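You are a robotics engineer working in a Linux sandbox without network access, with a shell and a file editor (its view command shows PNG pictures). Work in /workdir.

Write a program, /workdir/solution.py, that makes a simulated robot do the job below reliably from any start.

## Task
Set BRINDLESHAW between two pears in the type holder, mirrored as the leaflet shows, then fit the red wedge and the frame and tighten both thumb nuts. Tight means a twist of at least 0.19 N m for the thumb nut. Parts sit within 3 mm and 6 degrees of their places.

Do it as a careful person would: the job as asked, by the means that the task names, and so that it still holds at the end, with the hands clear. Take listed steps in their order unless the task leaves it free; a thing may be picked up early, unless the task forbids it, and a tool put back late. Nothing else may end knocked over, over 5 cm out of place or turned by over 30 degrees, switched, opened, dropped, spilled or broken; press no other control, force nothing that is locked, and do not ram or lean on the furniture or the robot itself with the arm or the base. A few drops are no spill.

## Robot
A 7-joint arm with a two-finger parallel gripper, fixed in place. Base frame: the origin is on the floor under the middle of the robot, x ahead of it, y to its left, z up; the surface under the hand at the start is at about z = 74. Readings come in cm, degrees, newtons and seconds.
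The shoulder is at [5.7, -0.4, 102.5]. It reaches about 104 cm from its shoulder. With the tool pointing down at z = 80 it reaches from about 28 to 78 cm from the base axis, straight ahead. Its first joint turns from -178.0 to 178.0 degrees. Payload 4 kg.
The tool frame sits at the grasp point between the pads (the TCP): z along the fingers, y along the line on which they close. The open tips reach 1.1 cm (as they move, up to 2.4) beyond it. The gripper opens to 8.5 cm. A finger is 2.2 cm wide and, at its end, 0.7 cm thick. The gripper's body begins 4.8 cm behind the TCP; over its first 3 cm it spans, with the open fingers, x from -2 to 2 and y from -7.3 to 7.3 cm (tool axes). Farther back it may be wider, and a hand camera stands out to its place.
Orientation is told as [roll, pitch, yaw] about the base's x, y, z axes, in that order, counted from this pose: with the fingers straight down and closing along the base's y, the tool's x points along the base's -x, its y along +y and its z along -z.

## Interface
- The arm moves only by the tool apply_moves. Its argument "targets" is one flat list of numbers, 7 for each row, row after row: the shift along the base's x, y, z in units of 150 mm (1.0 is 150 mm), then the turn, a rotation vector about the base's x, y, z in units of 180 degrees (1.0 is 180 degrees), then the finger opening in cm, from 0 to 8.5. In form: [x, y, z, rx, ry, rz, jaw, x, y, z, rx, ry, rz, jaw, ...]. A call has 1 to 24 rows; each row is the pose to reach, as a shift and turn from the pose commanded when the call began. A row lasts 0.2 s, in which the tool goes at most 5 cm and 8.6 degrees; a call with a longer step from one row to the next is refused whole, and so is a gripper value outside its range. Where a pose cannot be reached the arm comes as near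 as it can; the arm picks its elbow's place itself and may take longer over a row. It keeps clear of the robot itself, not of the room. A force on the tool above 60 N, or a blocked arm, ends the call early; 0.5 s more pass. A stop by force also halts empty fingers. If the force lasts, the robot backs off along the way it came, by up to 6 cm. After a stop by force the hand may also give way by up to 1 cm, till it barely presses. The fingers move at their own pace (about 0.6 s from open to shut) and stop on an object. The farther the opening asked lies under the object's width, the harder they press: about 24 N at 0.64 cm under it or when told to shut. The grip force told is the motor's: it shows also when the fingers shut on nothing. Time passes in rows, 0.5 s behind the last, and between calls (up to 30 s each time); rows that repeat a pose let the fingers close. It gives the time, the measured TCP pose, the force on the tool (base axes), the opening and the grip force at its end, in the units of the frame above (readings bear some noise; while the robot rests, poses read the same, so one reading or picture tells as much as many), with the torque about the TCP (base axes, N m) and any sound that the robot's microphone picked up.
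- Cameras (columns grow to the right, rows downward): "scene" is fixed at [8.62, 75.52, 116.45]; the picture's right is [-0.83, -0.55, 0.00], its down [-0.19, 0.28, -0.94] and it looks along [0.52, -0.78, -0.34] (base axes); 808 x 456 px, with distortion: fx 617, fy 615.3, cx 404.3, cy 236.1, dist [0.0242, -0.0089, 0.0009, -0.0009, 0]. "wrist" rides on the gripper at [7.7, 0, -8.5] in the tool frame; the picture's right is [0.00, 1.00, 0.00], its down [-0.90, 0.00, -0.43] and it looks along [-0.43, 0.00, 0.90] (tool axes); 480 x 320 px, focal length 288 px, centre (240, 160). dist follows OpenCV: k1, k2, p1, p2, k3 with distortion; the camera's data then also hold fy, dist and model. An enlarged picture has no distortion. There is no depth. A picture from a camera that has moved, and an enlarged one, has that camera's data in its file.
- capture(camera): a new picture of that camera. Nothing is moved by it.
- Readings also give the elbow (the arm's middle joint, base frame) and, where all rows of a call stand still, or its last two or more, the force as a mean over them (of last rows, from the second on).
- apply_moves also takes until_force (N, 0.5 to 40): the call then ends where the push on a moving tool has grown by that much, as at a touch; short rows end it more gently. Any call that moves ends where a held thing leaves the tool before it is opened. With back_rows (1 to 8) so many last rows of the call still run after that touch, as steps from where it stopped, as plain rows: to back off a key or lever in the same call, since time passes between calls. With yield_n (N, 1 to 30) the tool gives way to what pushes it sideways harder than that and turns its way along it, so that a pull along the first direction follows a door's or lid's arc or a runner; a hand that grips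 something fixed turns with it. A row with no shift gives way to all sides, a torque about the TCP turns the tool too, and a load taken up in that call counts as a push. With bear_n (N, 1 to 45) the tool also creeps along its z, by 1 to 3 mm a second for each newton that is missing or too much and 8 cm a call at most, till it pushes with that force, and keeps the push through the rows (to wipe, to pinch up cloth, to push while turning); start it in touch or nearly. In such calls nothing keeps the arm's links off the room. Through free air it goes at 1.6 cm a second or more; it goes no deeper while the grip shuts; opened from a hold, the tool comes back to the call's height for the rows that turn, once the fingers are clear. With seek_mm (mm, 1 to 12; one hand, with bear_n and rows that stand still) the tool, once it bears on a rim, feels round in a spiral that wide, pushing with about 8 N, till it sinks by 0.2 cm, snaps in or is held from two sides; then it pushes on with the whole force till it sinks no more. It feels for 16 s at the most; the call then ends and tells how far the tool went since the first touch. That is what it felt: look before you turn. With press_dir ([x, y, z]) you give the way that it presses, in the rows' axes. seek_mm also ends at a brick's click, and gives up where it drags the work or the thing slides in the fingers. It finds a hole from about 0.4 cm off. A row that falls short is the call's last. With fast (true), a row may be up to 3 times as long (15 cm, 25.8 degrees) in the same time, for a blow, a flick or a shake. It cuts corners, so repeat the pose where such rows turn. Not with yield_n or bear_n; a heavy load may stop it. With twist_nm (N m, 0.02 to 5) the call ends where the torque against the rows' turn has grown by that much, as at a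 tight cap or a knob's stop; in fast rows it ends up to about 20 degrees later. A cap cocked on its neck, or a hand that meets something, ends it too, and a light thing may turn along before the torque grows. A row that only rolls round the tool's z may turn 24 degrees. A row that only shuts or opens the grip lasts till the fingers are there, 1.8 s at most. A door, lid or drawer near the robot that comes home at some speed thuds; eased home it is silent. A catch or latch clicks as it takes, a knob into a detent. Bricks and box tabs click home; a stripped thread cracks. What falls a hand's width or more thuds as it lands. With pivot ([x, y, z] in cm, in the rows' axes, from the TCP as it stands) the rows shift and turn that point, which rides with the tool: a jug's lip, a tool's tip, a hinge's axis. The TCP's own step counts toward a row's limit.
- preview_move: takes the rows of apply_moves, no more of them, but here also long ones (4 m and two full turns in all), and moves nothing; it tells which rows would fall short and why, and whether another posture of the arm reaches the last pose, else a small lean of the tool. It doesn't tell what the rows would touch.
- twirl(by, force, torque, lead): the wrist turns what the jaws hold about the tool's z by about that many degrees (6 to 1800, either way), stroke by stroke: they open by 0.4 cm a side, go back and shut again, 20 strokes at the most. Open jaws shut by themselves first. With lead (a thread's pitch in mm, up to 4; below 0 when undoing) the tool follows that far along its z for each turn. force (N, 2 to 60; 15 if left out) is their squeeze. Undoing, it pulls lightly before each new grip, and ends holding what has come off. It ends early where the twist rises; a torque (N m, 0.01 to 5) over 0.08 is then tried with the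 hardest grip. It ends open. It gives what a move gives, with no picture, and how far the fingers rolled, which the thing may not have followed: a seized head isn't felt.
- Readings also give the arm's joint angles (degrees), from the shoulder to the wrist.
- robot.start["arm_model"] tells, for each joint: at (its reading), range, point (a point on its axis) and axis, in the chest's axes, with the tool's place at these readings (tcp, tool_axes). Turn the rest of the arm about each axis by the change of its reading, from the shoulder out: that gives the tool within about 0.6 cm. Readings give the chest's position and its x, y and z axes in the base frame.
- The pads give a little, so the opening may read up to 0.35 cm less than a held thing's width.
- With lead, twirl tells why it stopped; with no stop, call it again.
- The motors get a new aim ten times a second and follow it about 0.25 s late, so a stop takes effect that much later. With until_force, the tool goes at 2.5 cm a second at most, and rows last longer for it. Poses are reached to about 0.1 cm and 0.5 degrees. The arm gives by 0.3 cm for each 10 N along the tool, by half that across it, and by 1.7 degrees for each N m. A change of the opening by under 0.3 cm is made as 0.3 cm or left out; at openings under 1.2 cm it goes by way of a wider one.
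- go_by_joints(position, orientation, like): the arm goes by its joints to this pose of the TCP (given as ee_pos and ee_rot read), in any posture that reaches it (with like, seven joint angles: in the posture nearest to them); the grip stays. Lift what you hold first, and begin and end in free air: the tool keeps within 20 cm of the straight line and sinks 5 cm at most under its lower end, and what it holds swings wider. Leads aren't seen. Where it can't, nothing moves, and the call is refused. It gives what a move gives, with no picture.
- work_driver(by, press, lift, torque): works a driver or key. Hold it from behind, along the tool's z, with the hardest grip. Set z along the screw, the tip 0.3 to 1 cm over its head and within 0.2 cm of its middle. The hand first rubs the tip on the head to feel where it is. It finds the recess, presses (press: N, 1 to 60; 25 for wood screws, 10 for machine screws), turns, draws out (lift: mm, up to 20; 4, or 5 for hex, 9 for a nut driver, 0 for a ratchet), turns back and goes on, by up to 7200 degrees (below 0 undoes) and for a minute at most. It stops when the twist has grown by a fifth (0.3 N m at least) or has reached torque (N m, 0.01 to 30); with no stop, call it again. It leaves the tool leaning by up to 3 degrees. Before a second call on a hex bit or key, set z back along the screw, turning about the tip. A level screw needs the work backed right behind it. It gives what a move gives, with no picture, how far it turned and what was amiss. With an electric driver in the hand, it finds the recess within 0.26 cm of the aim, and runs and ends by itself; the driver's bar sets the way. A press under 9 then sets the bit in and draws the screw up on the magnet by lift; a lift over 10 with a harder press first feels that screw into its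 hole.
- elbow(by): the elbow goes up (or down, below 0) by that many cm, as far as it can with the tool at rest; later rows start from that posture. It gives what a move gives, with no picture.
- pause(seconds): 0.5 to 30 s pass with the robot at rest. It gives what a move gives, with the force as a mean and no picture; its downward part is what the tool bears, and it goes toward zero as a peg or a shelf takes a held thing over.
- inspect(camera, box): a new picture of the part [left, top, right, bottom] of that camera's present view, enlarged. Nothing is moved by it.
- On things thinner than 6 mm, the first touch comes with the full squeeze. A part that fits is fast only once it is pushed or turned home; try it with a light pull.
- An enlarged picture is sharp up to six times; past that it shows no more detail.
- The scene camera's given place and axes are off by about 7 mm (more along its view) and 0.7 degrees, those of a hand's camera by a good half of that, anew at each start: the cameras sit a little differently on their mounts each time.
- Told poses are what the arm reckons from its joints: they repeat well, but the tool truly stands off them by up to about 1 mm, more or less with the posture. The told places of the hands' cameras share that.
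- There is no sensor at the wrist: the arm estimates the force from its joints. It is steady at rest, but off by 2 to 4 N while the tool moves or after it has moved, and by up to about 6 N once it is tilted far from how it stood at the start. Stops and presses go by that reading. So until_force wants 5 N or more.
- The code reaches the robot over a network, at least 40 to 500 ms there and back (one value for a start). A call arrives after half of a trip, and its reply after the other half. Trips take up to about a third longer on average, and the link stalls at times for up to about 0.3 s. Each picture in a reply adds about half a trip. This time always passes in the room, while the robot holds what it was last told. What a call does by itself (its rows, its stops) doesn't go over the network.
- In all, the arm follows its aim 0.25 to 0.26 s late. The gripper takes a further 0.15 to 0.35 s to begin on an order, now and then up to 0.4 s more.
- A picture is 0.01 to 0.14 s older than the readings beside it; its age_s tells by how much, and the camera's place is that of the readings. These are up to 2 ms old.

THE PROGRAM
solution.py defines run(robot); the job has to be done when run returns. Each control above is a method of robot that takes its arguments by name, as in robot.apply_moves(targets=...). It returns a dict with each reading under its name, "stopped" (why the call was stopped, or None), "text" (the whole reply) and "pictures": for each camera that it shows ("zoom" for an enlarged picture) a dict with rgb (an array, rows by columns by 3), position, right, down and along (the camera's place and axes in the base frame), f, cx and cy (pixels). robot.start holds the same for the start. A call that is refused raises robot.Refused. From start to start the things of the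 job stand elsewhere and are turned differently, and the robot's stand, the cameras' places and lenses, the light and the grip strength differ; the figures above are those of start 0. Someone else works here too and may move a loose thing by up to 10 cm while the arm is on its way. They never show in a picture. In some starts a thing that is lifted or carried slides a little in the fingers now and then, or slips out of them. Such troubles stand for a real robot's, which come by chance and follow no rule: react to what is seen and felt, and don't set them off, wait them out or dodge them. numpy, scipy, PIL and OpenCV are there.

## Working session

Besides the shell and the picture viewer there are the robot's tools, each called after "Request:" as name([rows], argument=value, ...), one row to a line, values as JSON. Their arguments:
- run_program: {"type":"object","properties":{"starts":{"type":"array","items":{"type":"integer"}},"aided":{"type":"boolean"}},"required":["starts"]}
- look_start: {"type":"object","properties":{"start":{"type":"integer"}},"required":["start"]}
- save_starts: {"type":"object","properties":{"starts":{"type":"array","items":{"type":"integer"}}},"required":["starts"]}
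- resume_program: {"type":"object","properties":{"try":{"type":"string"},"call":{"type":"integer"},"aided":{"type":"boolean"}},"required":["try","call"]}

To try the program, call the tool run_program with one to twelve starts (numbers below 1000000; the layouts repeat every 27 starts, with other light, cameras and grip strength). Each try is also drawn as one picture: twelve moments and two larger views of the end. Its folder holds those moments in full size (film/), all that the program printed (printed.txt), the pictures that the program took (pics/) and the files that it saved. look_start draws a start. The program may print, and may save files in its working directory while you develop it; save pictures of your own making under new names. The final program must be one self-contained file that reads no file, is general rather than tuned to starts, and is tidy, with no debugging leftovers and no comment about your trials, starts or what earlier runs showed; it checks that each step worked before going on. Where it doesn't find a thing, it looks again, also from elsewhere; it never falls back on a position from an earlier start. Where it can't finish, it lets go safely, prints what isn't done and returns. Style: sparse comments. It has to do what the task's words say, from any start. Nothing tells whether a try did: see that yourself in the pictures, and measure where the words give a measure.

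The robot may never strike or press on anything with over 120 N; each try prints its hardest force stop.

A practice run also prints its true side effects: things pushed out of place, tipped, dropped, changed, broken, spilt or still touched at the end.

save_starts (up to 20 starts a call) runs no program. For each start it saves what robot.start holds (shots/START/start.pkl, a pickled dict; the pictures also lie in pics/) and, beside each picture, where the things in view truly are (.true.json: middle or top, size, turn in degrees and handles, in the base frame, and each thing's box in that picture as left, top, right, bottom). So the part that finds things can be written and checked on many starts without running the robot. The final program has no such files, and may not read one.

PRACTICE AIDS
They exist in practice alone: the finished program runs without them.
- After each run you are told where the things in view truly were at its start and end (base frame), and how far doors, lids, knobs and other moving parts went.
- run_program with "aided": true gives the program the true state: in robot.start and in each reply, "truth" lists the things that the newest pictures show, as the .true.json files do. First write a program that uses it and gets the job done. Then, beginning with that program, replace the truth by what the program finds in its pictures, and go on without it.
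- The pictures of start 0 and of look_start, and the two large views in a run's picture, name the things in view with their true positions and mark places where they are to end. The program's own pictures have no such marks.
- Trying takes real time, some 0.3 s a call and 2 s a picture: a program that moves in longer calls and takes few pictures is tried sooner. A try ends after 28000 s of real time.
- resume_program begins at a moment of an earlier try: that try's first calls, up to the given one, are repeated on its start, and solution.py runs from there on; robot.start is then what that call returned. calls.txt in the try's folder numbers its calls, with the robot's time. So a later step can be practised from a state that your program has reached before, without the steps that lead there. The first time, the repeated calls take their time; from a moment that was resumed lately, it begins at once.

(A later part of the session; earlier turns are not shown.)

```bash
cd /workdir && sed -n 810,1200p solution.py
```

```text
    aim = numbers(T)
    middle = bearing(aim) + 180
    aim[3] = middle + wrap(aim[3] - middle)
    return aim


def lifted(T, height):
    return pose(z=height) @ T


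def hand_for(camera):
    """The hand pose for a camera that looks down the z axis of this pose."""
    return camera @ pose(pitch=CAMERA_TILT) @ pose(*-np.array(CAMERA_PLACE))


def camera_above(point, height, yaw):
    """The hand pose for a camera straight over a point; at yaw 180 it is on the robot's side."""
    return hand_for(pose(*point[:2], point[2] + height, bearing(point) + yaw))


class Job:
    # Points on the outside of the gripper, its camera and the wrist, in the hand's axes.
    HULL = np.array([[x, side * y, z] for side in (-1, 1) for x, y, z in (
        (2, 6.8, 5), (-2, 6.8, 5), (-10.3, 2.5, 8), (3.3, 3.3, 10), (-9, 4.5, 18))])

    def __init__(self, robot):
        self.arm, self.reader = Arm(robot), Reader()
        self.table, self.holder = TABLE_GUESS, None
        self.horizon = np.full(360, 200.0)  # by bearing, how far off the leaflets' feet stand
        self.sightings = []
        self.held = self.grip = self.held_width = None
        self.blocked_grasps = []
        self.disturbed = {}  # where parts may have fallen over, by name
        self.wedge_fell = self.slack_nut = False
        self.fitted = []

    # Getting about

    def clear(self, hand):
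        """Whether this pose is in reach and keeps off the leaflets, which lean back."""
        points = transform(hand, self.HULL)
        room = self.horizon[np.round(bearing(points.T)).astype(int)]
        room = room + 0.33 * (points[:, 2] - self.table) - 0.5
        return self.arm.reaches(hand) and (np.hypot(*points.T[:2]) < room).all()

    def carry_height(self):
        return self.table + PLATE_HEIGHT + 2.8

    def strays(self, route):
        return sum(not self.clear(pose(*a + k * (b - a)))
                   for a, b in zip(route, route[1:]) for k in np.arange(1, 20) / 20)

    def travel(self, hand, jaw=None):
        """To a pose over the table, keeping within reach and off the leaflets."""
        if self.arm.is_folded():
            self.arm.shift([0, 0, max(0, self.table + 30 - self.arm.aim[2])])
            self.arm.unfold()
        start, goal = self.arm.aim.copy(), unwound(hand)
        radius = min(58, self.horizon.min() - 12)
        upright = [np.r_[aim[:4], 0, 0] for aim in (start, goal)]
        around = [np.r_[radius * heading(bearing(aim))[:2], aim[2:]]
                  for aim in (start, (start + goal) / 2, goal)]
        route = min(([start, *stops, goal] for stops in ([], upright, around)), key=self.strays)
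        for stop in route[1:]:
            self.checked(self.arm.go(stop, jaw, rest=2 if stop is goal else 0))

    def holding(self):
        return self.held and self.arm.reading["width"] > self.held_width - 0.4

    def checked(self, arrived):
        if self.held and not self.holding():
            raise Trouble(f"{self.held.name} left the fingers")
        if not arrived:
            raise Trouble(f"a move ended early ({self.arm.reading['stopped'] or 'out of reach'})")

    def rise(self):
        low = self.carry_height() + 3.5 - self.arm.aim[2]
        if low > 0:
            self.arm.shift([0, 0, low], step=2)

    # Looking

    def look_down(self, point, height):
        """Brings the camera over a point, or as near to that as it gets."""
        point = np.r_[point[:2], self.table]
        easy = np.r_[55 * heading(bearing(point))[:2], self.table]
        cramped = height < 35 and np.hypot(*point[:2]) < 50
        yaws = (250,) if cramped else (180, 250)
        for share, yaw in itertools.product(np.linspace(0, 1, 25), yaws):
            hand = camera_above(point + share * (easy - point), height, yaw)
            if self.clear(hand):
                break
        self.travel(hand, 8.5)
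        self.arm.raise_elbow()

    def sweep(self, radius):
        views, bearings = [], np.arange(-54, 49, 17)
        for angle in bearings if bearing(self.arm.aim) < 0 else bearings[::-1]:
            self.look_down(radius * heading(angle), 47)
            views += [self.arm.picture(), self.arm.enlarged([120, 0, 360, 160]),
                      self.arm.enlarged([120, 125, 360, 285])]
        return views

    def survey(self):
        """Finds the holder, calibrates the camera on it and notes where things lie."""
        self.arm.unfold()
        for radius, angle in itertools.product((50, 58, 44), (-12, 14, -38)):
            self.look_down(radius * heading(angle), 47)
            view = self.arm.picture()
            shares = view.rgb / (view.rgb.mean(-1, keepdims=True) + 1e-3)
            self.arm.tint *= np.median(shares[:200], axis=(0, 1))
            if any(self.measure_holder(T) for T in find_holders(view, self.table + PLATE_HEIGHT)):
                break
        else:
            raise Stuck("the type holder was not found")
        self.look_down(self.holder[:3, 3], 47)
        views = self.sweep(61)
        for view in views[::3]:
            self.note_leaflets(view)
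        for view in views:
            self.note(view)

    def measure_holder(self, rough):
        if wrap(numbers(rough)[3] - bearing(rough[:, 3])) > 0:
            rough = rough @ pose(yaw=180)
        views = []
        stances = [(0, 0, 7), (0, 30, -7), (-90, 30, -7),
                   (-90, 0, 7), (-180, 0, 7), (-180, 30, -7)]
        for side in (-1, 1):
            end = transform(rough, [13 * side, 0, 0])
            for yaw, pitch, aside in stances[::-side]:
                camera = pose(*end, numbers(rough)[3] + yaw, pitch - CAMERA_TILT)
                hand = hand_for(camera @ pose(0, aside * side, 18))
                if self.clear(hand):
                    self.travel(hand)
                    views.append(self.arm.picture(end, 8))
        if len(views) < 8:
            return False
        mount, holder, quality = calibrate(views, rough)
        if quality < 0.75:
            return False
        self.arm.mount, self.holder, self.table = mount, holder, holder[2, 3] - PLATE_HEIGHT
        return True

    def note_leaflets(self, view):
        """They are the large white things behind the holder."""
        if abs(view.pose[1, 3] - self.holder[1, 3]) > 36:
            return
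        plan = Plan(view, self.table, 0.2)
        count, labels = cv2.connectedComponents(plan.white(0.02, 1.6))
        for label in range(1, count):
            points = plan.points(np.argwhere(labels == label)[:, ::-1])
            behind = transform(np.linalg.inv(self.holder), points)[:, 1].min() > 12
            if behind and np.ptp(points, axis=0).max() > 6:
                np.minimum.at(self.horizon, np.round(bearing(points.T)).astype(int),
                              np.hypot(*points.T[:2]))

    def detect(self, view, names, level=0.0):
        """Name, rough pose and likeness of the loose parts that stand this far over the table."""
        floor, found = self.table + level, []
        if set(names) & set(FACES):
            found += self.reader.find(view, floor + TRAY_FLOOR)
        upright = [T for _, T, _ in found]
        for kind in ("sort", "nut"):
            if f"fallen {kind}" in names:
                found += [(f"fallen {kind}", T, 0.5) for T, _, _ in find_fallen(view, floor, kind)
                          if all(apart(T, other) > 1.35 for other in upright)]
        if "wedge" in names:
            found += find_wedges(view, floor + TRAY_FLOOR)
        if "nut" in names:
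            found += find_nuts(view, floor)
        if "frame" in names:
            found += find_frames(view, floor + REST_HEIGHT)
        return [(name, T, likeness) for name, T, likeness in found
                if name in names and np.hypot(*T[:2, 3]) < self.horizon[round(bearing(T[:, 3]))]
                and not self.is_fitted(name, view, T)]

    def inside_holder(self, T):
        x, y, z = relative(self.holder, T)[:3, 3]
        return abs(x) < PLATE_SIZE[0] / 2 and abs(y) < PLATE_SIZE[1] / 2 and z < -1

    def is_fitted(self, name, view, T):
        """Whether a sighting lies on the line of sight to a part that is in place already."""
        places = [place for other, place in self.fitted if other == name]
        return any(np.linalg.norm(view.on_plane(view.project(PARTS[name].top(place)[None]),
                                                PARTS[name].top(T)[2])[0, :2] - T[:2, 3]) < 1
                   for place in places)

    def note(self, view):
        names = [*PARTS, "fallen sort", "fallen nut"] if view.focal > 1.5 * FOCAL else ["frame"]
        for sighting in self.detect(view, names):
            self.remember(*sighting)

    def remember(self, name, T, likeness=1.0):
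        rivals = [s for s in self.sightings
                  if s[0] == name and apart(s[1], T) < 1.5 and likeness < 1]
        self.forget(name, T)
        self.sightings.insert(0, max([(name, T, likeness)] + rivals, key=lambda s: s[2]))

    def forget(self, name, T):
        self.sightings = [s for s in self.sightings if s[0] != name or apart(s[1], T) > 1.5]

    def glance(self, point):
        self.look_down(point, 40)
        self.note(self.arm.picture())
        for box in ([0, 10, 270, 190], [210, 10, 480, 190], [120, 125, 360, 285]):
            self.note(self.arm.enlarged(box))

    def candidates(self, name, fallen):
        """Where a part may lie: where it was seen, then as ever wider searches show."""
        names = (name, f"fallen {PARTS[name].kind}") if fallen else (name,)
        known = sorted((s for s in self.sightings if s[0] == name), key=lambda s: -s[2])
        last = known[0][1] if known else self.holder
        if known:
            self.forget(name, last)
            yield last
        for radius in (None, 61, 48, 72, 38):
            if radius is None:
                self.glance(last[:3, 3])
            else:
                for view in self.sweep(radius):
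                    self.note(view)
            known = [s for s in self.sightings if s[0] in names]
            known.sort(key=lambda s: apart(s[1], last) + 8 * (s[0] != name))
            for seen, T, _ in known[:6]:
                self.forget(seen, T)
                yield T

    def examine(self, part, rough):
        """The exact pose of a part that should lie under the fingers, or None."""
        if part.name == "frame":
            T, quality = fit([self.arm.enlarged(FRAME_VIEW)], part.face(), rough,
                             (0.4, 0.4, 0.3, 8, 0.5, 2), 0.6)
            return T if quality > 0.7 else rough if lean(rough) > 3 else None
        view = self.arm.picture(part.top(rough), 5)
        level = rough[2, 3] - self.table - TRAY_FLOOR * (part.name != "nut")
        found = [T for _, T, _ in self.detect(view, [part.name], level)]
        given = [rough, lifted(rough, 1.2)]
        found = given + found if lean(rough) > 3 else found + given
        turns = range(0, 180, 30) if part.name == "wedge" else (0,)
        attempts = ((0.3, 0, 0.3, 0.65), (0.3, 8, 0.3, 0.8), (1.0, 12, 0.5, 0.75))
        for (rise, tilt, reach, least), guess in itertools.product(attempts, found):
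            slack = (reach + 0.1, reach + 0.1, rise, 8 * bool(part.turn), tilt, tilt)
            fits = [fit([view], part, guess @ pose(yaw=yaw), slack, reach) for yaw in turns]
            T, quality = max(fits, key=lambda result: result[1])
            if quality > least and lean(T) < 40:
                if part.name in "NS" and relative(rough, T)[0, 0] < 0:
                    T = T @ pose(yaw=180)
                return T
        return None

    def held_pose(self, view=None):
        """The pose of what the fingers hold, as the camera shows it."""
        part, hand = self.held.held(), self.arm.hand()
        if view is None and part.name == "frame":
            view = self.arm.enlarged(FRAME_VIEW)
        elif view is None:
            view = self.arm.picture(transform(hand @ self.grip, [0, 0, 0.7 * part.height]), 4.5)
        turn = bool(part.turn)
        slack = (0.05, 0.05, 0.05, 0.5 * turn, 0.3, 0.2)
        T, quality = fit([view], part, hand @ self.grip, slack, 0.2)
        best = T, quality + 0.05
        slides = itertools.product((0, -0.4, 0.4, -0.8, 0.8), (0, -0.5), (0, -15, 15))
        for x, z, pitch in slides:
            guess = hand @ pose(x, 0, z - 2, 0, pitch) @ pose(z=2) @ self.grip
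            slack = (0.4, 0.1, 0.3, 1.0 * turn, 5, 0.3)
            best = max(best, fit([view], part, guess, slack, 0.3), key=lambda result: result[1])
            if best[1] > 0.8:
                break
        if best[1] < 0.5:
            raise Trouble(f"{part.name} is not seen in the fingers")
        self.grip = relative(hand, best[0])
        return best[0]

    # Taking and putting down

    def working_grasps(self, part, T):
        """Upright grasps from which a part can be fitted, the best first."""
        height = part.tips + tip_reach(part.depth)
        if part.name == "nut":
            out = bearing(T[:, 3]) - numbers(T)[3]
            return [T @ pose(z=height, yaw=out + yaw)
                    for yaw in (180, 150, 210, 120, 240, 90, 270, 60, 300, 30, 330)]
        if part.name == "frame":
            # Off its middle, so that the camera sees an end of the window.
            return [T @ pose(yaw=yaw) @ pose(-3.5, 0, height) for yaw in (0, 180)]
        # The pads stay behind the side that will meet the line.
        margin = 0.25 if part.name == "wedge" else 0.08
        return [T @ pose(min(0, part.width / 2 - margin - PAD_HALF), 0, height, yaw)
                for yaw in (0, 180)]

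    def fetching_grasps(self, part, T):
        """Grasps, with their widths, for parts that are askew, hemmed in or hard to reach."""
        if part.name == "frame":
            rail, roll = (part.depth - WINDOW_SIZE[1]) / 2, numbers(T)[5]
            sides = (1, -1) if roll > 0 else (-1, 1)
            return [(T @ pose(0, side * (part.depth - rail) / 2, 0, 0, 0, -share * roll)
                     @ pose(yaw=yaw) @ pose(-1, 0, tip_reach(rail) + 0.05), rail)
                    for side in sides for share in (0.4, 1.0) for yaw in (0, 180)]
        out = bearing(T[:, 3]) + 180 - numbers(T)[3]
        if part.name == "nut":
            options = [(out + yaw, part.depth) for yaw in (0, -25, 25, -50, 50)]
        else:
            yaws = sorted((0, 90, 180, 270), key=lambda yaw: abs(wrap(yaw - out)))[:2]
            options = [(yaw, part.width if yaw % 180 else part.depth) for yaw in yaws]
        stances = ((0.5, CAMERA_TILT), (0.5, 35), (1.1, 0), (1.7, 0), (0.5, 0))
        return [(T @ pose(yaw=yaw) @ pose(edge, 0, 0.7 * part.tips, 0, pitch)
                 @ pose(-PAD_HALF, 0, tip_reach(width)), width)
                for edge, pitch in stances for yaw, width in options]

    def hover(self, hand, T):
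        return lifted(hand, max(self.carry_height() - T[2, 3], 3))

    def plan_grasp(self, part, T, above):
        """The part's pose, the hand's, the width to grip, and whether it can be fitted so."""
        if part.turn == 180 and relative(self.holder, T)[0, 0] < 0:
            T = T @ pose(yaw=180)
        options = [(hand, part.depth, True) for hand in self.working_grasps(part, T)]
        options += [(hand, width, False) for hand, width in self.fetching_grasps(part, T)]
        options = [(hand, width, working) for hand, width, working in options
                   if self.clear(hand) and self.clear(self.hover(hand, T))]
        if not options:
            raise Unreachable(f"{part.name} is out of reach")

        def hindrance(option):
            hand, width, _ = option
            failures = sum(apart(hand, other) < 0.5 and abs(relative(hand, other)[1, 1]) > 0.95
                           for other in self.blocked_grasps)
            if T[2, 3] > self.table + 1.1:
                return failures
            feet = transform(hand, [[x, side * (width / 2 + y), -tip_reach(width)]
                                    for side in (-1, 1) for x in np.linspace(-1.3, 1.3, 9)
                                    for y in np.linspace(0.4, 1.6, 5)])
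            feet[:, 2] = T[2, 3]
            on_base = np.abs(transform(np.linalg.inv(self.holder), feet)[:, :2]) < BASE_HALF
            return failures + 0.5 * on_base.all(1).any() + max(0.1, clutter(above, T[:3, 3], feet))

        return T, *min(options, key=hindrance)

    def approach(self, part, rough):
        """Brings the open hand over a part; gives its grasp, or None if it does not stand there."""
        self.look_down(rough[:3, 3], 40 if part.name == "frame" else 31)
        above = self.arm.picture(part.top(rough), 40 if part.name == "frame" else 18)
        for level in (0, 1.3, PLATE_HEIGHT, PLATE_HEIGHT + 1.5):
            found = [T for _, T, _ in self.detect(above, [part.name], level)
                     if not self.inside_holder(T)]
            if found:
                break
        else:
            return None
        T = min(found, key=lambda T: apart(T, rough))
        if part.name in "NS":
            self.look_down(T[:3, 3], 21)
            T = right_way_up(self.arm.picture(part.top(T), 3), part, T)
        for _ in range(3):
            self.forget(part.name, T)
            T, hand, width, _ = self.plan_grasp(part, T, above)
            self.travel(self.hover(hand, T), width + 1.2)
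            T = self.examine(part, T)
            if T is None:
                return None
            plan = self.plan_grasp(part, T, above)
            off = numbers(relative(hand, plan[1]))
            if np.abs(off[:3]).max() < 1.2 and np.abs(off[3:]).max() < 10:
                return plan
        return None

    def find(self, part):
        for fallen in (part.name in self.disturbed, True):
            for rough in self.candidates(part.name, fallen):
                with contextlib.suppress(Unreachable):
                    doubtful = part.name == "wedge" and self.wedge_fell
                    plan = None if doubtful else self.approach(part, rough)
                    if not plan and fallen and part.name != "frame":
                        rough = self.rescue(part, rough)
                        plan = rough is not None and self.approach(part, rough)
                    if plan:
                        return plan
            if part.name in self.disturbed and part.name != "frame":
                with contextlib.suppress(Unreachable):
                    found = self.locate_fallen(part, self.disturbed[part.name], askew=True)
                    if found:
                        self.fetch_fallen(part.name, *found)
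        raise Stuck(f"{part.name} was not found within reach")

    def grasp(self, part, T, hand, width):
        """Comes down from over a part, shuts the fingers on it and lifts it."""
        self.remember(part.name, T)
        self.checked(self.arm.adjust(lifted(hand, 2.4), jaw=width + 1.0, step=1.5, rest=0))
        if not self.arm.adjust(hand, step=0.5, until_force=8):
            if self.arm.aim[2] > hand[2, 3] + 0.5:
```

```bash
cd /workdir && sed -n 1200,1590p solution.py
```

```text
            if self.arm.aim[2] > hand[2, 3] + 0.5:
                self.blocked_grasps.append(hand)
                raise Trouble(f"the fingers met something on their way to {part.name}")
            self.arm.shift([0, 0, 0.1])
        reading = self.arm.set_jaw(width - 0.8)
        if abs(reading - width + 0.1) > 0.3:
            self.blocked_grasps.append(hand)
            raise Trouble(f"the fingers did not close on {part.name}")
        self.forget(part.name, T)
        self.held, self.held_width, self.grip = part, reading, relative(self.arm.hand(), T)
        self.checked(self.arm.adjust(self.hover(hand, T), step=1.5))

    def take(self, part):
        """Ends with the part lifted in a grasp from which it can be fitted."""
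        for _ in range(3):
            T, hand, width, working = self.find(part)
            self.grasp(part, T, hand, width)
            if working:
                return
            self.put_aside()
        raise Trouble(f"{part.name} could not be brought into reach")

    def facing(self, T, yaw):
        """Pose T turned so that the hand, with the held part there, has this yaw."""
        return T @ pose(yaw=yaw - numbers(T @ np.linalg.inv(self.grip))[3])

    def carry(self, T):
        """Brings the held part to hover over pose T."""
        self.travel(self.hover(T @ np.linalg.inv(self.grip), T))

    def bring(self, T, height, **options):
        """Moves the held part to this height over pose T; False if it touched something."""
        arrived = self.arm.adjust(lifted(T, height) @ np.linalg.inv(self.grip), **options)
        self.checked(True)
        return arrived

    def height_over(self, T):
        return (pose(*self.arm.measured()) @ self.grip)[2, 3] - T[2, 3]

    def release(self):
        self.remember(self.held.name, self.arm.hand() @ self.grip)
        self.held = None
        self.arm.set_jaw(self.held_width + 1.0)

    def put_aside(self, yaws=(180, 225, 135, 270, 90)):
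        """Stands the held part on the free table in front of the holder; gives that place."""
        spots = [transform(self.holder, [x, -11.5, -PLATE_HEIGHT]) for x in (0, 7, -7, 13, -13)]
        spot = max(spots, key=lambda spot: min(
            [6] + [np.linalg.norm(spot[:2] - T[:2, 3]) for _, T, _ in self.sightings]))
        if self.held.name == "frame":
            goals = [self.holder @ pose(0, -11.5, -PLATE_HEIGHT)]
        else:
            yaws = (270, 90) if lean(self.grip) > 45 else yaws
            goals = [self.facing(pose(*spot), bearing(spot) + yaw) for yaw in yaws]
        goal = max(goals, key=lambda T: self.clear(T @ np.linalg.inv(self.grip)))
        self.carry(goal)
        if self.held.top_edges is not None:
            with contextlib.suppress(Trouble):
                self.held_pose()
        if self.bring(goal, 1.0, step=0.5, rest=0, until_force=7):
            self.bring(goal, -0.8, step=0.15, until_force=5)
        self.release()
        self.rise()
        return goal

    # Pieces that have fallen over

    def locate_fallen(self, part, rough, askew=False):
        """An overhead view of a fallen piece near this place, its pose there and its size."""
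        for _ in range(3):
            self.look_down(rough[:3, 3], 31)
            above = self.arm.picture([*rough[:2, 3], self.table], 18)
            if askew:
                others = [s[:2] for s in self.detect(above, set(FACES) - {part.name})]
                others += [s for s in self.fitted if s[0] != "frame"]
                found = find_strays(above, self.table, part.kind, others)
            else:
                found = find_fallen(above, self.table, part.kind)
            if not found:
                return None
            T, length, width = min(found, key=lambda f: apart(f[0], rough))
            if apart(T, rough) < 1.5:
                return above, T, (length, width)
            rough = T
        return None

    def rescue(self, part, place):
        """Stands a fallen piece up on the free table; gives its place, or None if none is there."""
        found = self.locate_fallen(part, place)
        if found is None:
            return None
        x, y = relative(self.holder, found[1])[:2, 3]
        if abs(x) > 14 or not -15 < y < -9:
            place = self.fetch_fallen(part.name, *found)
        for _ in range(6):
            found = self.locate_fallen(part, place)
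            if found is None:
                return place
            self.forget(part.name, place)
            T = self.way_up(part, found[1], -place[:3, 0])
            if T is None:
                return None
            if lean(T) < 45:
                self.wedge_fell &= part.name != "wedge"
                return T
            place = self.tumble(part, T, found[1])
        raise Trouble(f"{part.name} could not be stood up")

    def way_up(self, part, place, likely):
        """The pose of a fallen part. A nut's faces look alike: its top is the likely way."""
        if part.name == "nut":
            roll = -90 if place[:3, 1] @ likely > 0 else 90
            return place @ pose(z=part.width / 2, roll=roll) @ pose(z=-part.height / 2)
        views = []
        for yaw in sorted(range(0, 360, 90), key=lambda yaw: unwound(place @ pose(yaw=yaw))[3]):
            stances = [place @ pose(0, 0, 1, yaw + turn, pitch) @ pose(z=8)
                       for pitch in (-15, -8, 0) for turn in (0, 25, -25)]
            self.travel(max(stances, key=self.clear), 4)
            views.append(self.arm.picture(transform(place, [0, 0, 1]), 5))
        return resting_pose(views, Fallen(part), place)

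    def fetch_fallen(self, name, above, T, size):
        """Brings a piece to the free table, feeling for the level on which it lies."""
        lump = Part(name, (*size, 2.0), 0.2, None)
        T, hand, width, _ = self.plan_grasp(lump, T, above)
        self.remember(name, T)
        self.travel(self.hover(hand, T), width + 1.4)
        if not self.arm.adjust(hand, step=0.4, until_force=7):
            self.arm.shift([0, 0, 0.3])
        reading = self.arm.set_jaw(max(0, width - 1.2))
        if abs(reading - width) > 0.7:
            self.blocked_grasps.append(hand)
            raise Trouble(f"the fingers did not close on the fallen {name}")
        self.forget(name, T)
        self.held, self.held_width, self.grip = lump, reading, relative(hand, T)
        self.rise()
        return self.put_aside()

    def tumble(self, part, T, place):
        """Sets a piece down again a quarter turn nearer to upright."""
        corners = part.box(T)
        middle = pose(*corners.mean(0)[:2], self.table, numbers(place)[3])
        # Its top has to point along -x, the side that comes up.
        base = min((middle @ pose(yaw=yaw) for yaw in range(0, 360, 90)),
                   key=lambda B: B[:3, 0] @ T[:3, 2] + 0.1 * B[:3, 0] @ heading(bearing(T[:, 3])))
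        length, width, height = np.ptp(transform(np.linalg.inv(base), corners), axis=0)
        hand = base @ pose(length / 2 - 2.2, 0, 0.15, 0, -20) @ pose(PAD_HALF, 0, tip_reach(width))
        turned = base @ pose(length / 2, 0, height / 2, 0, -90)
        if not self.clear(hand):
            # It lies the wrong way for the wrist, and is only turned round for now.
            hand, turned = base @ pose(z=0.12 + tip_reach(width), yaw=180), base
        self.travel(self.hover(hand, base), width + 1.2)
        self.grasp(Part(part.name, (height, width, length), 0, None), turned, hand, width)
        return self.put_aside((300, 60))

    # The steps

    def place(self, index):
        return self.holder @ place_in_slot(index)

    def done_with(self, name, T):
        self.forget(name, T)
        self.fitted.append((name, T))

    def offset_in_slot(self, index):
        """How far a piece in view is from its place, or None if it does not sit there."""
        part, goal = PARTS[LINE[index]], self.place(index)
        view = self.arm.picture(part.top(goal), 4.5)
        T, quality = fit([view], part.face(), goal, (0.3, 0.1, 0, 3, 0, 0), 0.3)
        off = numbers(relative(goal, T))
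        return off if quality > 0.45 and abs(off[0]) < 0.27 and abs(off[1]) < 0.15 else None

    def set_piece(self, index):
        part = PARTS[LINE[index]]
        self.take(part)
        self.carry(self.place(index) @ pose(-4, -8))
        for aside in (0, 0.08, -0.08, 0.16, -0.16):
            goal = self.place(index) @ pose(y=aside)
            self.carry(goal @ pose(x=-4))
            self.held_pose()
            beside = goal @ pose(x=-abs(aside) if part.name == "wedge" else -0.3)
            self.checked(self.bring(beside, 2.9, step=1.5))
            if self.bring(beside, 1.0, step=0.8, until_force=8):
                self.bring(beside, 0.15, step=0.2, until_force=12)
            if self.height_over(goal) < 0.43:
                break
            self.rise()
        else:
            raise Trouble(f"{part.name} does not go into the slot")
        self.bring(goal, 0.15, step=0.1, until_force=8)
        self.bring(goal, -0.5, step=0.1, until_force=7)
        self.release()
        self.arm.shift([0, 0, 3], step=1)
        off = self.offset_in_slot(index)
        if off is None:
            raise Trouble(f"{part.name} does not sit in its place")
        self.done_with(part.name, self.place(index))
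        if part.name != "wedge":
            self.holder = self.holder @ pose(y=0.4 * off[1])

    def line_end_sits(self):
        if not 0 < len(self.fitted) < len(LINE):
            return True
        place = self.fitted[-1][1]
        self.travel(self.hover(place @ pose(z=4.3), place), 4)
        return self.offset_in_slot(len(self.fitted) - 1) is not None

    def review_line(self):
        """Clears the line's end, and strikes off pieces that have left their places."""
        if self.line_end_sits():
            return
        self.take(PARTS[LINE[len(self.fitted)]])
        self.put_aside()
        while not self.line_end_sits():
            name, place = self.fitted.pop()
            self.disturbed[name] = place
            self.remember(name, place)

    def align_frame(self, nudge):
        """Steers the held frame over the line as the camera shows both; gives its goal."""
        goal, line = self.holder @ nudge, line_of_faces()
        for _ in range(4):
            self.checked(self.bring(goal, 2.0, step=0.3))
            view = self.arm.enlarged([6, 0, 474, 312])
            T, quality = fit([view], line, self.holder, (0.1, 0.1, 0, 0, 0, 0), 0.15)
            if quality > 0.5:
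                goal = self.holder @ pose(y=relative(self.holder, T)[1, 3]) @ nudge
            off = numbers(relative(goal, self.held_pose(view)))
            if (np.abs(off[[0, 1, 3, 4]]) < [0.04, 0.02, 0.1, 0.5]).all():
                break
        return goal

    def fit_frame(self):
        frame = PARTS["frame"]
        self.take(frame)
        self.carry(self.holder)
        self.held_pose()
        for x, y, yaw in ((0, 0, 0), (0.04, 0, 0), (0, 0.03, 0), (0, -0.03, 0), (0, 0, 0.15),
                          (0, 0, -0.15), (-0.06, 0, 0), (0.08, 0, 0), (0, 0.06, 0), (0, -0.06, 0)):
            goal = self.align_frame(pose(0.03 + x, y, 0, yaw))
            self.bring(goal, -0.4, step=0.15, until_force=7)
            if self.height_over(goal) < 0.2:
                break
            self.checked(self.arm.shift([0, 0, 2.4 - self.height_over(goal)], step=0.5))
            self.held_pose()
        else:
            raise Trouble("the frame does not go over the line")
        self.release()
        self.rise()
        self.look_down(self.holder[:3, 3], 31)
        T, quality = fit([self.arm.picture()], frame, self.holder, (0.3, 0.3, 0.3, 1, 0, 0), 0.3)
        if quality < 0.5 or np.abs(relative(self.holder, T)[:3, 3]).max() > 0.5:
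            raise Trouble("the frame does not sit in its place")
        self.done_with("frame", self.holder)

    def nut_height(self, seat, height):
        """How far over its seat the nut on a stud stands, or None if none sits there."""
        nut, guess = PARTS["nut"], lifted(seat, height)
        T, quality = fit([self.arm.picture(nut.top(guess), 5)], nut, guess,
                         (0.04, 0.04, 0.5, 0, 1, 1), 0.4)
        height = T[2, 3] - seat[2, 3]
        sits = quality > 0.5 and apart(T, seat) < 0.2 and lean(T) < 4 and height < 1
        return height if sits else None

    def start_nut(self, seat):
        """Stands a nut on a stud and turns it back to find the thread; gives its height."""
        facing = bearing(seat[:, 3]) + 290
        if any(name == "nut" and apart(T, seat) < 2 for name, T, _ in self.sightings):
            self.travel(pose(*seat[:2, 3], seat[2, 3] + 5.5, facing), 4)
            height = self.nut_height(seat, 0.3)
            if height is not None:
                return height
        self.take(PARTS["nut"])
        goal = self.facing(seat, facing)
        self.carry(lifted(goal, 1))
        self.held_pose()
        if self.bring(goal, 1.4, step=0.3, until_force=8):
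            self.bring(goal, 0.2, step=0.15, until_force=6)
        height = self.height_over(goal)
        if height > 1:
            self.let_go()
            self.remember("nut", seat)
            raise Trouble("something is in the way on the stud")
        for k in range(1, 4):
            self.bring(goal @ pose(yaw=-70 * k), height - 0.1 - 0.02 * k, rest=0)
        self.release()
        return self.nut_height(seat, height)

    def turn_over(self, seat):
        """Takes a loose nut off its stud and lays it on the table, the other way up."""
        nut = PARTS["nut"]
        hand = self.working_grasps(nut, seat)[0]
        self.travel(self.hover(hand, seat), nut.width + 1.2)
        self.grasp(nut, seat, hand, nut.width)
        place = self.put_aside()
        self.rescue(nut, self.tumble(nut, place @ pose(z=nut.height, roll=180), place))

    def turn_nut(self, seat, height, **options):
        level = seat[2, 3] + height + 0.2 + tip_reach(PARTS["nut"].width)
        self.checked(self.arm.go(np.r_[seat[:2, 3], level, self.arm.aim[3], 0, 0], step=1))
        return self.arm.twirl(**options)

    def fit_nut(self, side):
        seat = self.holder @ pose(side * STUD_PLACE, 0, PARTS["frame"].height)
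        height, stopped, idle = self.start_nut(seat), False, 0
        for _ in range(8):
            if height is None:
                raise Trouble("the nut does not sit on its stud")
            if stopped and height < 0.15:
                break
            idle += height < 0.15
            if idle > 2:
                self.rise()
                self.turn_over(seat)
                raise Trouble("the nut spun freely and has been turned over")
            stopped = self.turn_nut(seat, height, by=1080, force=15, torque=0.15, lead=1.0)
            height = self.nut_height(seat, height - 0.1)
        else:
            raise Stuck("a thumb nut does not run down")
        for _ in range(3):
            if (self.turn_nut(seat, 0, by=120, force=60, torque=0.4)
                    or self.turn_nut(seat, 0, by=90, force=60, torque=0.22)):
                break
        else:
            self.slack_nut = True
        self.done_with("nut", seat)
        self.rise()

    def next_step(self):
        done = len(self.fitted)
        if self.holder is None or not (self.sightings or self.fitted):
            self.survey()
        elif done < len(LINE):
            self.set_piece(done)
        elif done == len(LINE):
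            self.fit_frame()
        else:
            self.fit_nut(1 if done == len(LINE) + 1 else -1)

    def let_go(self):
        """Ends with empty fingers, clear of the work."""
        if self.holding():
            self.rise()
            self.put_aside()
        elif self.held:
            self.wedge_fell |= self.held.name == "wedge"
            self.remember(self.held.name, pose(*self.arm.aim[:2], self.table))
            self.held = None
        else:
            self.arm.set_jaw(self.arm.reading["width"] + 1)
        self.rise()

    def run(self):
        troubles, unsettled = collections.Counter(), False
        while len(self.fitted) < len(ORDER):
            try:
                if unsettled:
                    self.let_go()
                    self.review_line()
                    unsettled = False
                self.next_step()
            except (Trouble, self.arm.robot.Refused) as trouble:
                print(f"Trying again: {trouble}")
                self.disturbed[ORDER[len(self.fitted)]] = self.arm.hand()
                troubles[len(self.fitted)] += 1
                unsettled = True
                if troubles[len(self.fitted)] >= 12:
                    raise Stuck(f"{ORDER[len(self.fitted)]} failed twelve times") from trouble


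def run(robot):
    job = Job(robot)
    try:
        job.run()
        print("All is fitted, but a nut never reached its torque." if job.slack_nut else
              "Done: the line is set and wedged, the frame is on and both nuts are tight.")
    except Stuck as reason:
        with contextlib.suppress(Trouble, robot.Refused):
            job.let_go()
        print(f"Stopped: {reason}. Not fitted: {', '.join(ORDER[len(job.fitted):])}.")
    with contextlib.suppress(robot.Refused):
        job.arm.shift([0, 0, max(0, job.table + 22 - job.arm.aim[2])])
```

Request:
run_program(starts=[101,102,103,104,105,106], aided=false)

```text
start 101: the program ran to its end; ended at 1447 s after 591 calls; force stops 0; side effects: none; picture: runs/051_start101/film.png
truly, at the start (base frame, cm): pear ornament middle [53.8, 26.8, 75.6], turned 94.0 degrees; letter b type middle [58.5, 20.3, 75.6], turned 2.0 degrees; letter r type middle [53.5, -38.3, 75.6], turned -82.0 degrees; letter i type middle [48.2, 27.7, 75.6], turned -103.0 degrees; letter n type middle [61.2, -48.4, 75.6], turned 115.0 degrees; letter d type middle [47.3, 22.1, 75.6], turned -102.0 degrees; letter l type middle [54.5, -43.9, 75.6], turned -178.0 degrees; letter e type middle [60.1, -42.8, 75.6], turned -74.0 degrees; letter s type middle [52.9, 21.2, 75.6], turned -90.0 degrees; letter h type middle [60.3, 31.5, 75.6], turned -110.0 degrees; letter a type middle [49.1, 33.3, 75.6], turned 174.0 degrees; letter w type middle [54.7, 32.4, 75.6], turned -112.0 degrees; pear ornament middle [55.6, -49.5, 75.6], turned -75.0 degrees; locking wedge middle [48.9, -44.9, 75.4], turned 10.0 degrees; locking frame middle [64.2, -6.3, 75.7], turned -96.0 degrees; thumb nut middle [73.2, -2.7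, 74.5], turned -85.0 degrees
truly, at the end (base frame, cm): pear ornament middle [51.5, -19.7, 77.2], turned -90.0 degrees; letter b type middle [51.5, -18.3, 77.2], turned -90.0 degrees; letter r type middle [51.5, -16.7, 77.2], turned -90.0 degrees; letter i type middle [51.5, -15.4, 77.2], turned -90.0 degrees; letter n type middle [51.5, -14.2, 77.2], turned -90.0 degrees; letter d type middle [51.5, -12.7, 77.2], turned -90.0 degrees; letter l type middle [51.5, -11.2, 77.2], turned -90.0 degrees; letter e type middle [51.5, -9.8, 77.2], turned -90.0 degrees; letter s type middle [51.5, -8.4, 77.2], turned -90.0 degrees; letter h type middle [51.5, -6.8, 77.2], turned -90.0 degrees; letter a type middle [51.5, -5.3, 77.2], turned -90.0 degrees; letter w type middle [51.5, -3.3, 77.2], turned -90.0 degrees; pear ornament middle [51.5, -1.5, 77.2], turned -90.0 degrees; locking wedge middle [51.5, -0.2, 77.0], turned 90.0 degrees; locking frame middle [51.5, -10.1, 76.9], turned -90.0 degrees; thumb nut middle [51.5, -24.0, 77.7], turned 32.0 degrees
Trying again: N left the fingers
Trying again: L left the fingers
Trying again: L left the fingers
Trying again: nut left the fingers
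Done: the line is set and wedged, the frame is on and both nuts are tight.

start 102: the program ran to its end; ended at 1223 s after 550 calls; force stops 0; side effects: none; picture: runs/051_start102/film.png
truly, at the start (base frame, cm): pear ornament middle [60.7, 26.1, 75.6], turned 83.0 degrees; letter b type middle [64.1, 18.8, 75.6], turned -9.0 degrees; letter r type middle [59.5, -38.1, 75.6], turned -113.0 degrees; letter i type middle [55.3, 28.1, 75.6], turned -114.0 degrees; letter n type middle [60.8, -50.8, 75.6], turned 83.0 degrees; letter d type middle [53.4, 22.7, 75.6], turned -112.0 degrees; letter l type middle [57.5, -43.4, 75.6], turned 151.0 degrees; letter e type middle [62.8, -45.5, 75.6], turned -105.0 degrees; letter s type middle [58.7, 20.8, 75.6], turned -101.0 degrees; letter h type middle [68.0, 29.5, 75.6], turned -121.0 degrees; letter a type middle [57.3, 33.4, 75.6], turned 164.0 degrees; letter w type middle [62.6, 31.5, 75.6], turned -123.0 degrees; pear ornament middle [55.5, -48.8, 75.6], turned -107.0 degrees; locking wedge middle [52.2, -41.4, 75.4], turned -21.0 degrees; locking frame middle [71.5, -12.2, 75.7], turned -86.0 degrees; thumb nut middle [81.0, 6.0, 74.5], turned 119.0 degrees
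truly, at the end (base frame, cm): pear ornament middle [61.5, -19.6, 77.2], turned -90.0 degrees; letter b type middle [61.5, -18.2, 77.2], turned -90.0 degrees; letter r type middle [61.5, -16.6, 77.2], turned -90.0 degrees; letter i type middle [61.5, -15.3, 77.2], turned -90.0 degrees; letter n type middle [61.5, -14.1, 77.2], turned -90.0 degrees; letter d type middle [61.5, -12.6, 77.2], turned -90.0 degrees; letter l type middle [61.5, -11.2, 77.2], turned -90.0 degrees; letter e type middle [61.5, -9.8, 77.2], turned -90.0 degrees; letter s type middle [61.5, -8.3, 77.2], turned -90.0 degrees; letter h type middle [61.5, -6.8, 77.2], turned -90.0 degrees; letter a type middle [61.5, -5.2, 77.2], turned -90.0 degrees; letter w type middle [61.5, -3.2, 77.2], turned -90.0 degrees; pear ornament middle [61.5, -1.4, 77.2], turned -90.0 degrees; locking wedge middle [61.5, -0.1, 77.0], turned -90.0 degrees; locking frame middle [61.5, -10.1, 76.9], turned -90.0 degrees; thumb nut middle [61.5, -24.0, 77.7], turned -88.0 degrees
Trying again: E left the fingers
Trying again: E left the fingers
Done: the line is set and wedged, the frame is on and both nuts are tight.

start 103: the program ran to its end; ended at 1431 s after 576 calls; force stops 0; side effects: none; picture: runs/051_start103/film.png
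truly, at the start (base frame, cm): pear ornament middle [45.5, 26.4, 75.6], turned 131.0 degrees; letter b type middle [53.2, 24.0, 75.6], turned 39.0 degrees; letter r type middle [57.9, -41.6, 75.6], turned -87.0 degrees; letter i type middle [40.4, 23.7, 75.6], turned -66.0 degrees; letter n type middle [64.6, -52.5, 75.6], turned 109.0 degrees; letter d type middle [43.1, 18.7, 75.6], turned -65.0 degrees; letter l type middle [58.4, -47.3, 75.6], turned 177.0 degrees; letter e type middle [64.1, -46.8, 75.6], turned -79.0 degrees; letter s type middle [48.1, 21.3, 75.6], turned -53.0 degrees; letter h type middle [47.9, 34.1, 75.6], turned -73.0 degrees; letter a type middle [37.8, 28.8, 75.6], turned -149.0 degrees; letter w type middle [42.8, 31.4, 75.6], turned -75.0 degrees; pear ornament middle [58.9, -53.0, 75.6], turned -81.0 degrees; locking wedge middle [52.7, -47.8, 75.4], turned 5.0 degrees; locking frame middle [62.3, -10.2, 75.7], turned -86.0 degrees; thumb nut middle [71.4, -6.3, 74.5], turned -89.0 degrees
truly, at the end (base frame, cm): pear ornament middle [51.5, -19.8, 77.2], turned -90.0 degrees; letter b type middle [51.5, -18.3, 77.2], turned -90.0 degrees; letter r type middle [51.5, -16.7, 77.2], turned -90.0 degrees; letter i type middle [51.5, -15.5, 77.2], turned -90.0 degrees; letter n type middle [51.5, -14.3, 77.2], turned 90.0 degrees; letter d type middle [51.5, -12.8, 77.2], turned -90.0 degrees; letter l type middle [51.5, -11.3, 77.2], turned -90.0 degrees; letter e type middle [51.5, -9.9, 77.2], turned -90.0 degrees; letter s type middle [51.5, -8.4, 77.2], turned -90.0 degrees; letter h type middle [51.5, -6.9, 77.2], turned -90.0 degrees; letter a type middle [51.5, -5.4, 77.2], turned -90.0 degrees; letter w type middle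 [51.5, -3.4, 77.2], turned -90.0 degrees; pear ornament middle [51.5, -1.6, 77.2], turned -90.0 degrees; locking wedge middle [51.5, -0.3, 77.0], turned 90.0 degrees; locking frame middle [51.5, -10.1, 76.9], turned -90.0 degrees; thumb nut middle [51.5, -24.0, 77.7], turned 141.0 degrees
Trying again: L left the fingers
Trying again: the fingers met something on their way to L
Trying again: frame left the fingers
Done: the line is set and wedged, the frame is on and both nuts are tight.

start 104: the program ran to its end; ended at 1092 s after 476 calls; force stops 0; side effects: none; picture: runs/051_start104/film.png
truly, at the start (base frame, cm): pear ornament middle [53.1, 29.6, 75.6], turned 99.0 degrees; letter b type middle [58.4, 23.5, 75.6], turned 7.0 degrees; letter r type middle [58.5, -36.4, 75.6], turned -74.0 degrees; letter i type middle [47.4, 30.0, 75.6], turned -98.0 degrees; letter n type middle [67.5, -45.4, 75.6], turned 123.0 degrees; letter d type middle [47.0, 24.3, 75.6], turned -96.0 degrees; letter l type middle [60.3, -41.8, 75.6], turned -170.0 degrees; letter e type middle [65.7, -40.0, 75.6], turned -66.0 degrees; letter s type middle [52.7, 23.9, 75.6], turned -84.0 degrees; letter h type middle [59.2, 34.9, 75.6], turned -105.0 degrees; letter a type middle [47.8, 35.7, 75.6], turned 180.0 degrees; letter w type middle [53.5, 35.3, 75.6], turned -107.0 degrees; pear ornament middle [62.1, -47.2, 75.6], turned -67.0 degrees; locking wedge middle [54.9, -43.6, 75.4], turned 18.0 degrees; locking frame middle [64.0, -1.0, 75.7], turned -91.0 degrees; thumb nut middle [70.4, 14.6, 74.5], turned 172.0 degrees
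truly, at the end (base frame, cm): pear ornament middle [51.5, -14.8, 77.2], turned -90.0 degrees; letter b type middle [51.5, -13.3, 77.2], turned -90.0 degrees; letter r type middle [51.5, -11.7, 77.2], turned -90.0 degrees; letter i type middle [51.5, -10.4, 77.2], turned -90.0 degrees; letter n type middle [51.5, -9.2, 77.2], turned -90.0 degrees; letter d type middle [51.5, -7.7, 77.2], turned -90.0 degrees; letter l type middle [51.5, -6.3, 77.2], turned -90.0 degrees; letter e type middle [51.5, -4.9, 77.2], turned -90.0 degrees; letter s type middle [51.5, -3.4, 77.2], turned -90.0 degrees; letter h type middle [51.5, -1.9, 77.2], turned -90.0 degrees; letter a type middle [51.5, -0.3, 77.2], turned -90.0 degrees; letter w type middle [51.5, 1.7, 77.2], turned -90.0 degrees; pear ornament middle [51.5, 3.5, 77.2], turned -90.0 degrees; locking wedge middle [51.5, 4.7, 77.0], turned 90.0 degrees; locking frame middle [51.5, -5.0, 76.9], turned -90.0 degrees; thumb nut middle [51.5, -19.0, 77.7], turned -166.0 degrees
Trying again: A left the fingers
Done: the line is set and wedged, the frame is on and both nuts are tight.

start 105: the program ran to its end; ended at 1319 s after 608 calls; force stops 0; side effects: none; picture: runs/051_start105/film.png
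truly, at the start (base frame, cm): pear ornament middle [64.4, 23.5, 75.6], turned 118.0 degrees; letter b type middle [71.3, 19.4, 75.6], turned 26.0 degrees; letter r type middle [66.6, -34.6, 75.6], turned -93.0 degrees; letter i type middle [58.9, 22.1, 75.6], turned -80.0 degrees; letter n type middle [72.3, -46.1, 75.6], turned 104.0 degrees; letter d type middle [60.3, 16.5, 75.6], turned -78.0 degrees; letter l type middle [66.6, -40.3, 75.6], turned 171.0 degrees; letter e type middle [72.3, -40.4, 75.6], turned -84.0 degrees; letter s type middle [65.8, 18.0, 75.6], turned -66.0 degrees; letter h type middle [68.5, 30.4, 75.6], turned -86.0 degrees; letter a type middle [57.4, 27.6, 75.6], turned -162.0 degrees; letter w type middle [62.9, 29.0, 75.6], turned -88.0 degrees; pear ornament middle [66.6, -46.0, 75.6], turned -86.0 degrees; locking wedge middle [60.9, -40.3, 75.4], turned 0.0 degrees; locking frame middle [66.9, -6.4, 75.7], turned -89.0 degrees; thumb nut middle [73.8, 5.2, 74.5], turned -85.0 degrees
truly, at the end (base frame, cm): pear ornament middle [56.5, -19.8, 77.2], turned -90.0 degrees; letter b type middle [56.5, -18.3, 77.2], turned -90.0 degrees; letter r type middle [56.5, -16.7, 77.2], turned -90.0 degrees; letter i type middle [56.5, -15.4, 77.2], turned -90.0 degrees; letter n type middle [56.5, -14.2, 77.2], turned -90.0 degrees; letter d type middle [56.5, -12.7, 77.2], turned -90.0 degrees; letter l type middle [56.5, -11.2, 77.2], turned -90.0 degrees; letter e type middle [56.5, -9.8, 77.2], turned -90.0 degrees; letter s type middle [56.5, -8.3, 77.2], turned -90.0 degrees; letter h type middle [56.5, -6.8, 77.2], turned -90.0 degrees; letter a type middle [56.5, -5.3, 77.2], turned -90.0 degrees; letter w type middle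 [56.5, -3.3, 77.2], turned -90.0 degrees; pear ornament middle [56.5, -1.5, 77.2], turned -90.0 degrees; locking wedge middle [56.5, -0.2, 77.0], turned -90.0 degrees; locking frame middle [56.6, -10.1, 76.9], turned -90.0 degrees; thumb nut middle [56.5, -24.0, 77.7], turned 36.0 degrees
Done: the line is set and wedged, the frame is on and both nuts are tight.

start 106: the program ran to its end; ended at 1216 s after 525 calls; force stops 0; side effects: none; picture: runs/051_start106/film.png
truly, at the start (base frame, cm): pear ornament middle [61.5, 16.5, 75.6], turned 125.0 degrees; letter b type middle [68.9, 13.3, 75.6], turned 33.0 degrees; letter r type middle [54.8, -49.2, 75.6], turned -108.0 degrees; letter i type middle [56.2, 14.4, 75.6], turned -72.0 degrees; letter n type middle [57.2, -61.7, 75.6], turned 88.0 degrees; letter d type middle [58.3, 9.1, 75.6], turned -70.0 degrees; letter l type middle [53.2, -54.6, 75.6], turned 156.0 degrees; letter e type middle [58.7, -56.2, 75.6], turned -100.0 degrees; letter s type middle [63.6, 11.2, 75.6], turned -59.0 degrees; letter h type middle [64.6, 23.9, 75.6], turned -79.0 degrees; letter a type middle [54.1, 19.6, 75.6], turned -154.0 degrees; letter w type middle [59.3, 21.8, 75.6], turned -81.0 degrees; pear ornament middle [51.7, -60.1, 75.6], turned -102.0 degrees; locking wedge middle [47.8, -53.1, 75.4], turned -16.0 degrees; locking frame middle [64.0, -17.7, 75.7], turned -84.0 degrees; thumb nut middle [71.5, -8.3, 74.5], turned 4.0 degrees
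truly, at the end (base frame, cm): pear ornament middle [51.5, -29.8, 77.2], turned -90.0 degrees; letter b type middle [51.5, -28.3, 77.2], turned -90.0 degrees; letter r type middle [51.5, -26.7, 77.2], turned -90.0 degrees; letter i type middle [51.5, -25.5, 77.2], turned -90.0 degrees; letter n type middle [51.5, -24.3, 77.2], turned -90.0 degrees; letter d type middle [51.5, -22.7, 77.2], turned -90.0 degrees; letter l type middle [51.5, -21.3, 77.2], turned -90.0 degrees; letter e type middle [51.5, -19.9, 77.2], turned -90.0 degrees; letter s type middle [51.5, -18.4, 77.2], turned -90.0 degrees; letter h type middle [51.5, -16.9, 77.2], turned -90.0 degrees; letter a type middle [51.5, -15.3, 77.2], turned -90.0 degrees; letter w type middle [51.5, -13.4, 77.2], turned -90.0 degrees; pear ornament middle [51.5, -11.6, 77.2], turned -90.0 degrees; locking wedge middle [51.5, -10.3, 77.0], turned -90.0 degrees; locking frame middle [51.5, -20.0, 76.9], turned -90.0 degrees; thumb nut middle [51.5, -34.0, 77.7], turned 91.0 degrees
Done: the line is set and wedged, the frame is on and both nuts are tight.
```

```bash
cd /workdir && ls runs/051_start103 && cat runs/051_start103/printed.txt && sed -n 100,175p runs/051_start103/calls.txt | cut -c1-170; ls runs/051_start103/pics | wc -l; ls tmp
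```

```text
calls.txt
film
film.png
pics
printed.txt
solution.py
Trying again: L left the fingers
Trying again: the fingers met something on their way to L
Trying again: frame left the fingers
Done: the line is set and wedged, the frame is on and both nuts are tight.
100 168.3 s inspect
101 169.8 s apply_moves
102 171.8 s apply_moves
103 174.0 s apply_moves
104 175.8 s apply_moves
105 178.8 s apply_moves
106 180.7 s apply_moves
107 181.0 s inspect
108 182.8 s apply_moves
109 184.5 s apply_moves
110 186.6 s apply_moves
111 188.3 s apply_moves
112 190.6 s apply_moves
113 192.8 s apply_moves
114 194.6 s apply_moves
115 194.9 s inspect
116 198.3 s apply_moves
117 200.1 s elbow
118 200.4 s inspect
119 203.0 s apply_moves
120 203.3 s inspect
121 205.2 s apply_moves
122 207.2 s apply_moves
123 209.4 s apply_moves
124 211.2 s apply_moves
125 214.3 s apply_moves
126 216.1 s apply_moves
127 216.4 s inspect
128 218.2 s apply_moves
129 220.0 s apply_moves
130 222.0 s apply_moves
131 223.8 s apply_moves
132 225.9 s apply_moves
133 228.1 s apply_moves
134 229.9 s apply_moves
135 230.2 s inspect
136 235.2 s apply_moves
137 236.2 s apply_moves
138 237.7 s elbow
139 238.0 s inspect
140 240.1 s apply_moves
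141 241.2 s elbow
142 241.5 s inspect
143 243.7 s apply_moves
144 244.0 s inspect
145 245.9 s apply_moves
146 247.9 s apply_moves
147 250.2 s apply_moves
148 252.0 s apply_moves
149 256.8 s apply_moves
150 257.1 s inspect
151 259.9 s apply_moves
152 262.6 s apply_moves
153 264.8 s apply_moves
154 266.4 s apply_moves
155 268.2 s apply_moves
156 270.0 s elbow
157 270.3 s inspect
158 272.3 s apply_moves
159 273.7 s elbow
160 274.1 s inspect
161 276.4 s apply_moves
162 281.2 s apply_moves
163 282.6 s apply_moves
164 282.9 s inspect
165 284.8 s apply_moves
166 286.8 s apply_moves
167 289.0 s apply_moves
168 290.9 s apply_moves
169 295.7 s apply_moves
170 297.7 s apply_moves
171 299.5 s apply_moves
172 299.8 s inspect
173 301.6 s apply_moves
174 303.4 s apply_moves
175 305.4 s apply_moves
286
I.png
a.png
b.png
b1.py
b2.py
blobs.pkl
body.py
body2.py
body3.py
body4.py
body_drop.py
cal0.npy
cal1.py
cal_mc.py
chk.sh
f.py
final_v1.py
final_v2.py
first.sh
gl.pkl
gly.py
gly2.py
inject.py
lm.py
ls.py
m.py
meas.py
mont.py
n.py
n2.py
npics.pkl
off.py
part1_v2.py
part1_v3.py
part1_v4.py
part1_v5.py
part1_v6.py
part1_v7.py
part2_v2.py
part2_v3.py
part2_v4.py
part2_v5.py
part2_v6.py
part2_v7.py
r.py
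scene0.png
scene1.png
scene2.png
stat.py
stress.py
t.py
t1.py
t10.py
t11.py
t2.py
t3.py
t4.py
t5.py
t6.py
t7.py
t8.py
t9.py
w.py
wrist0.png
wrist1.png
```

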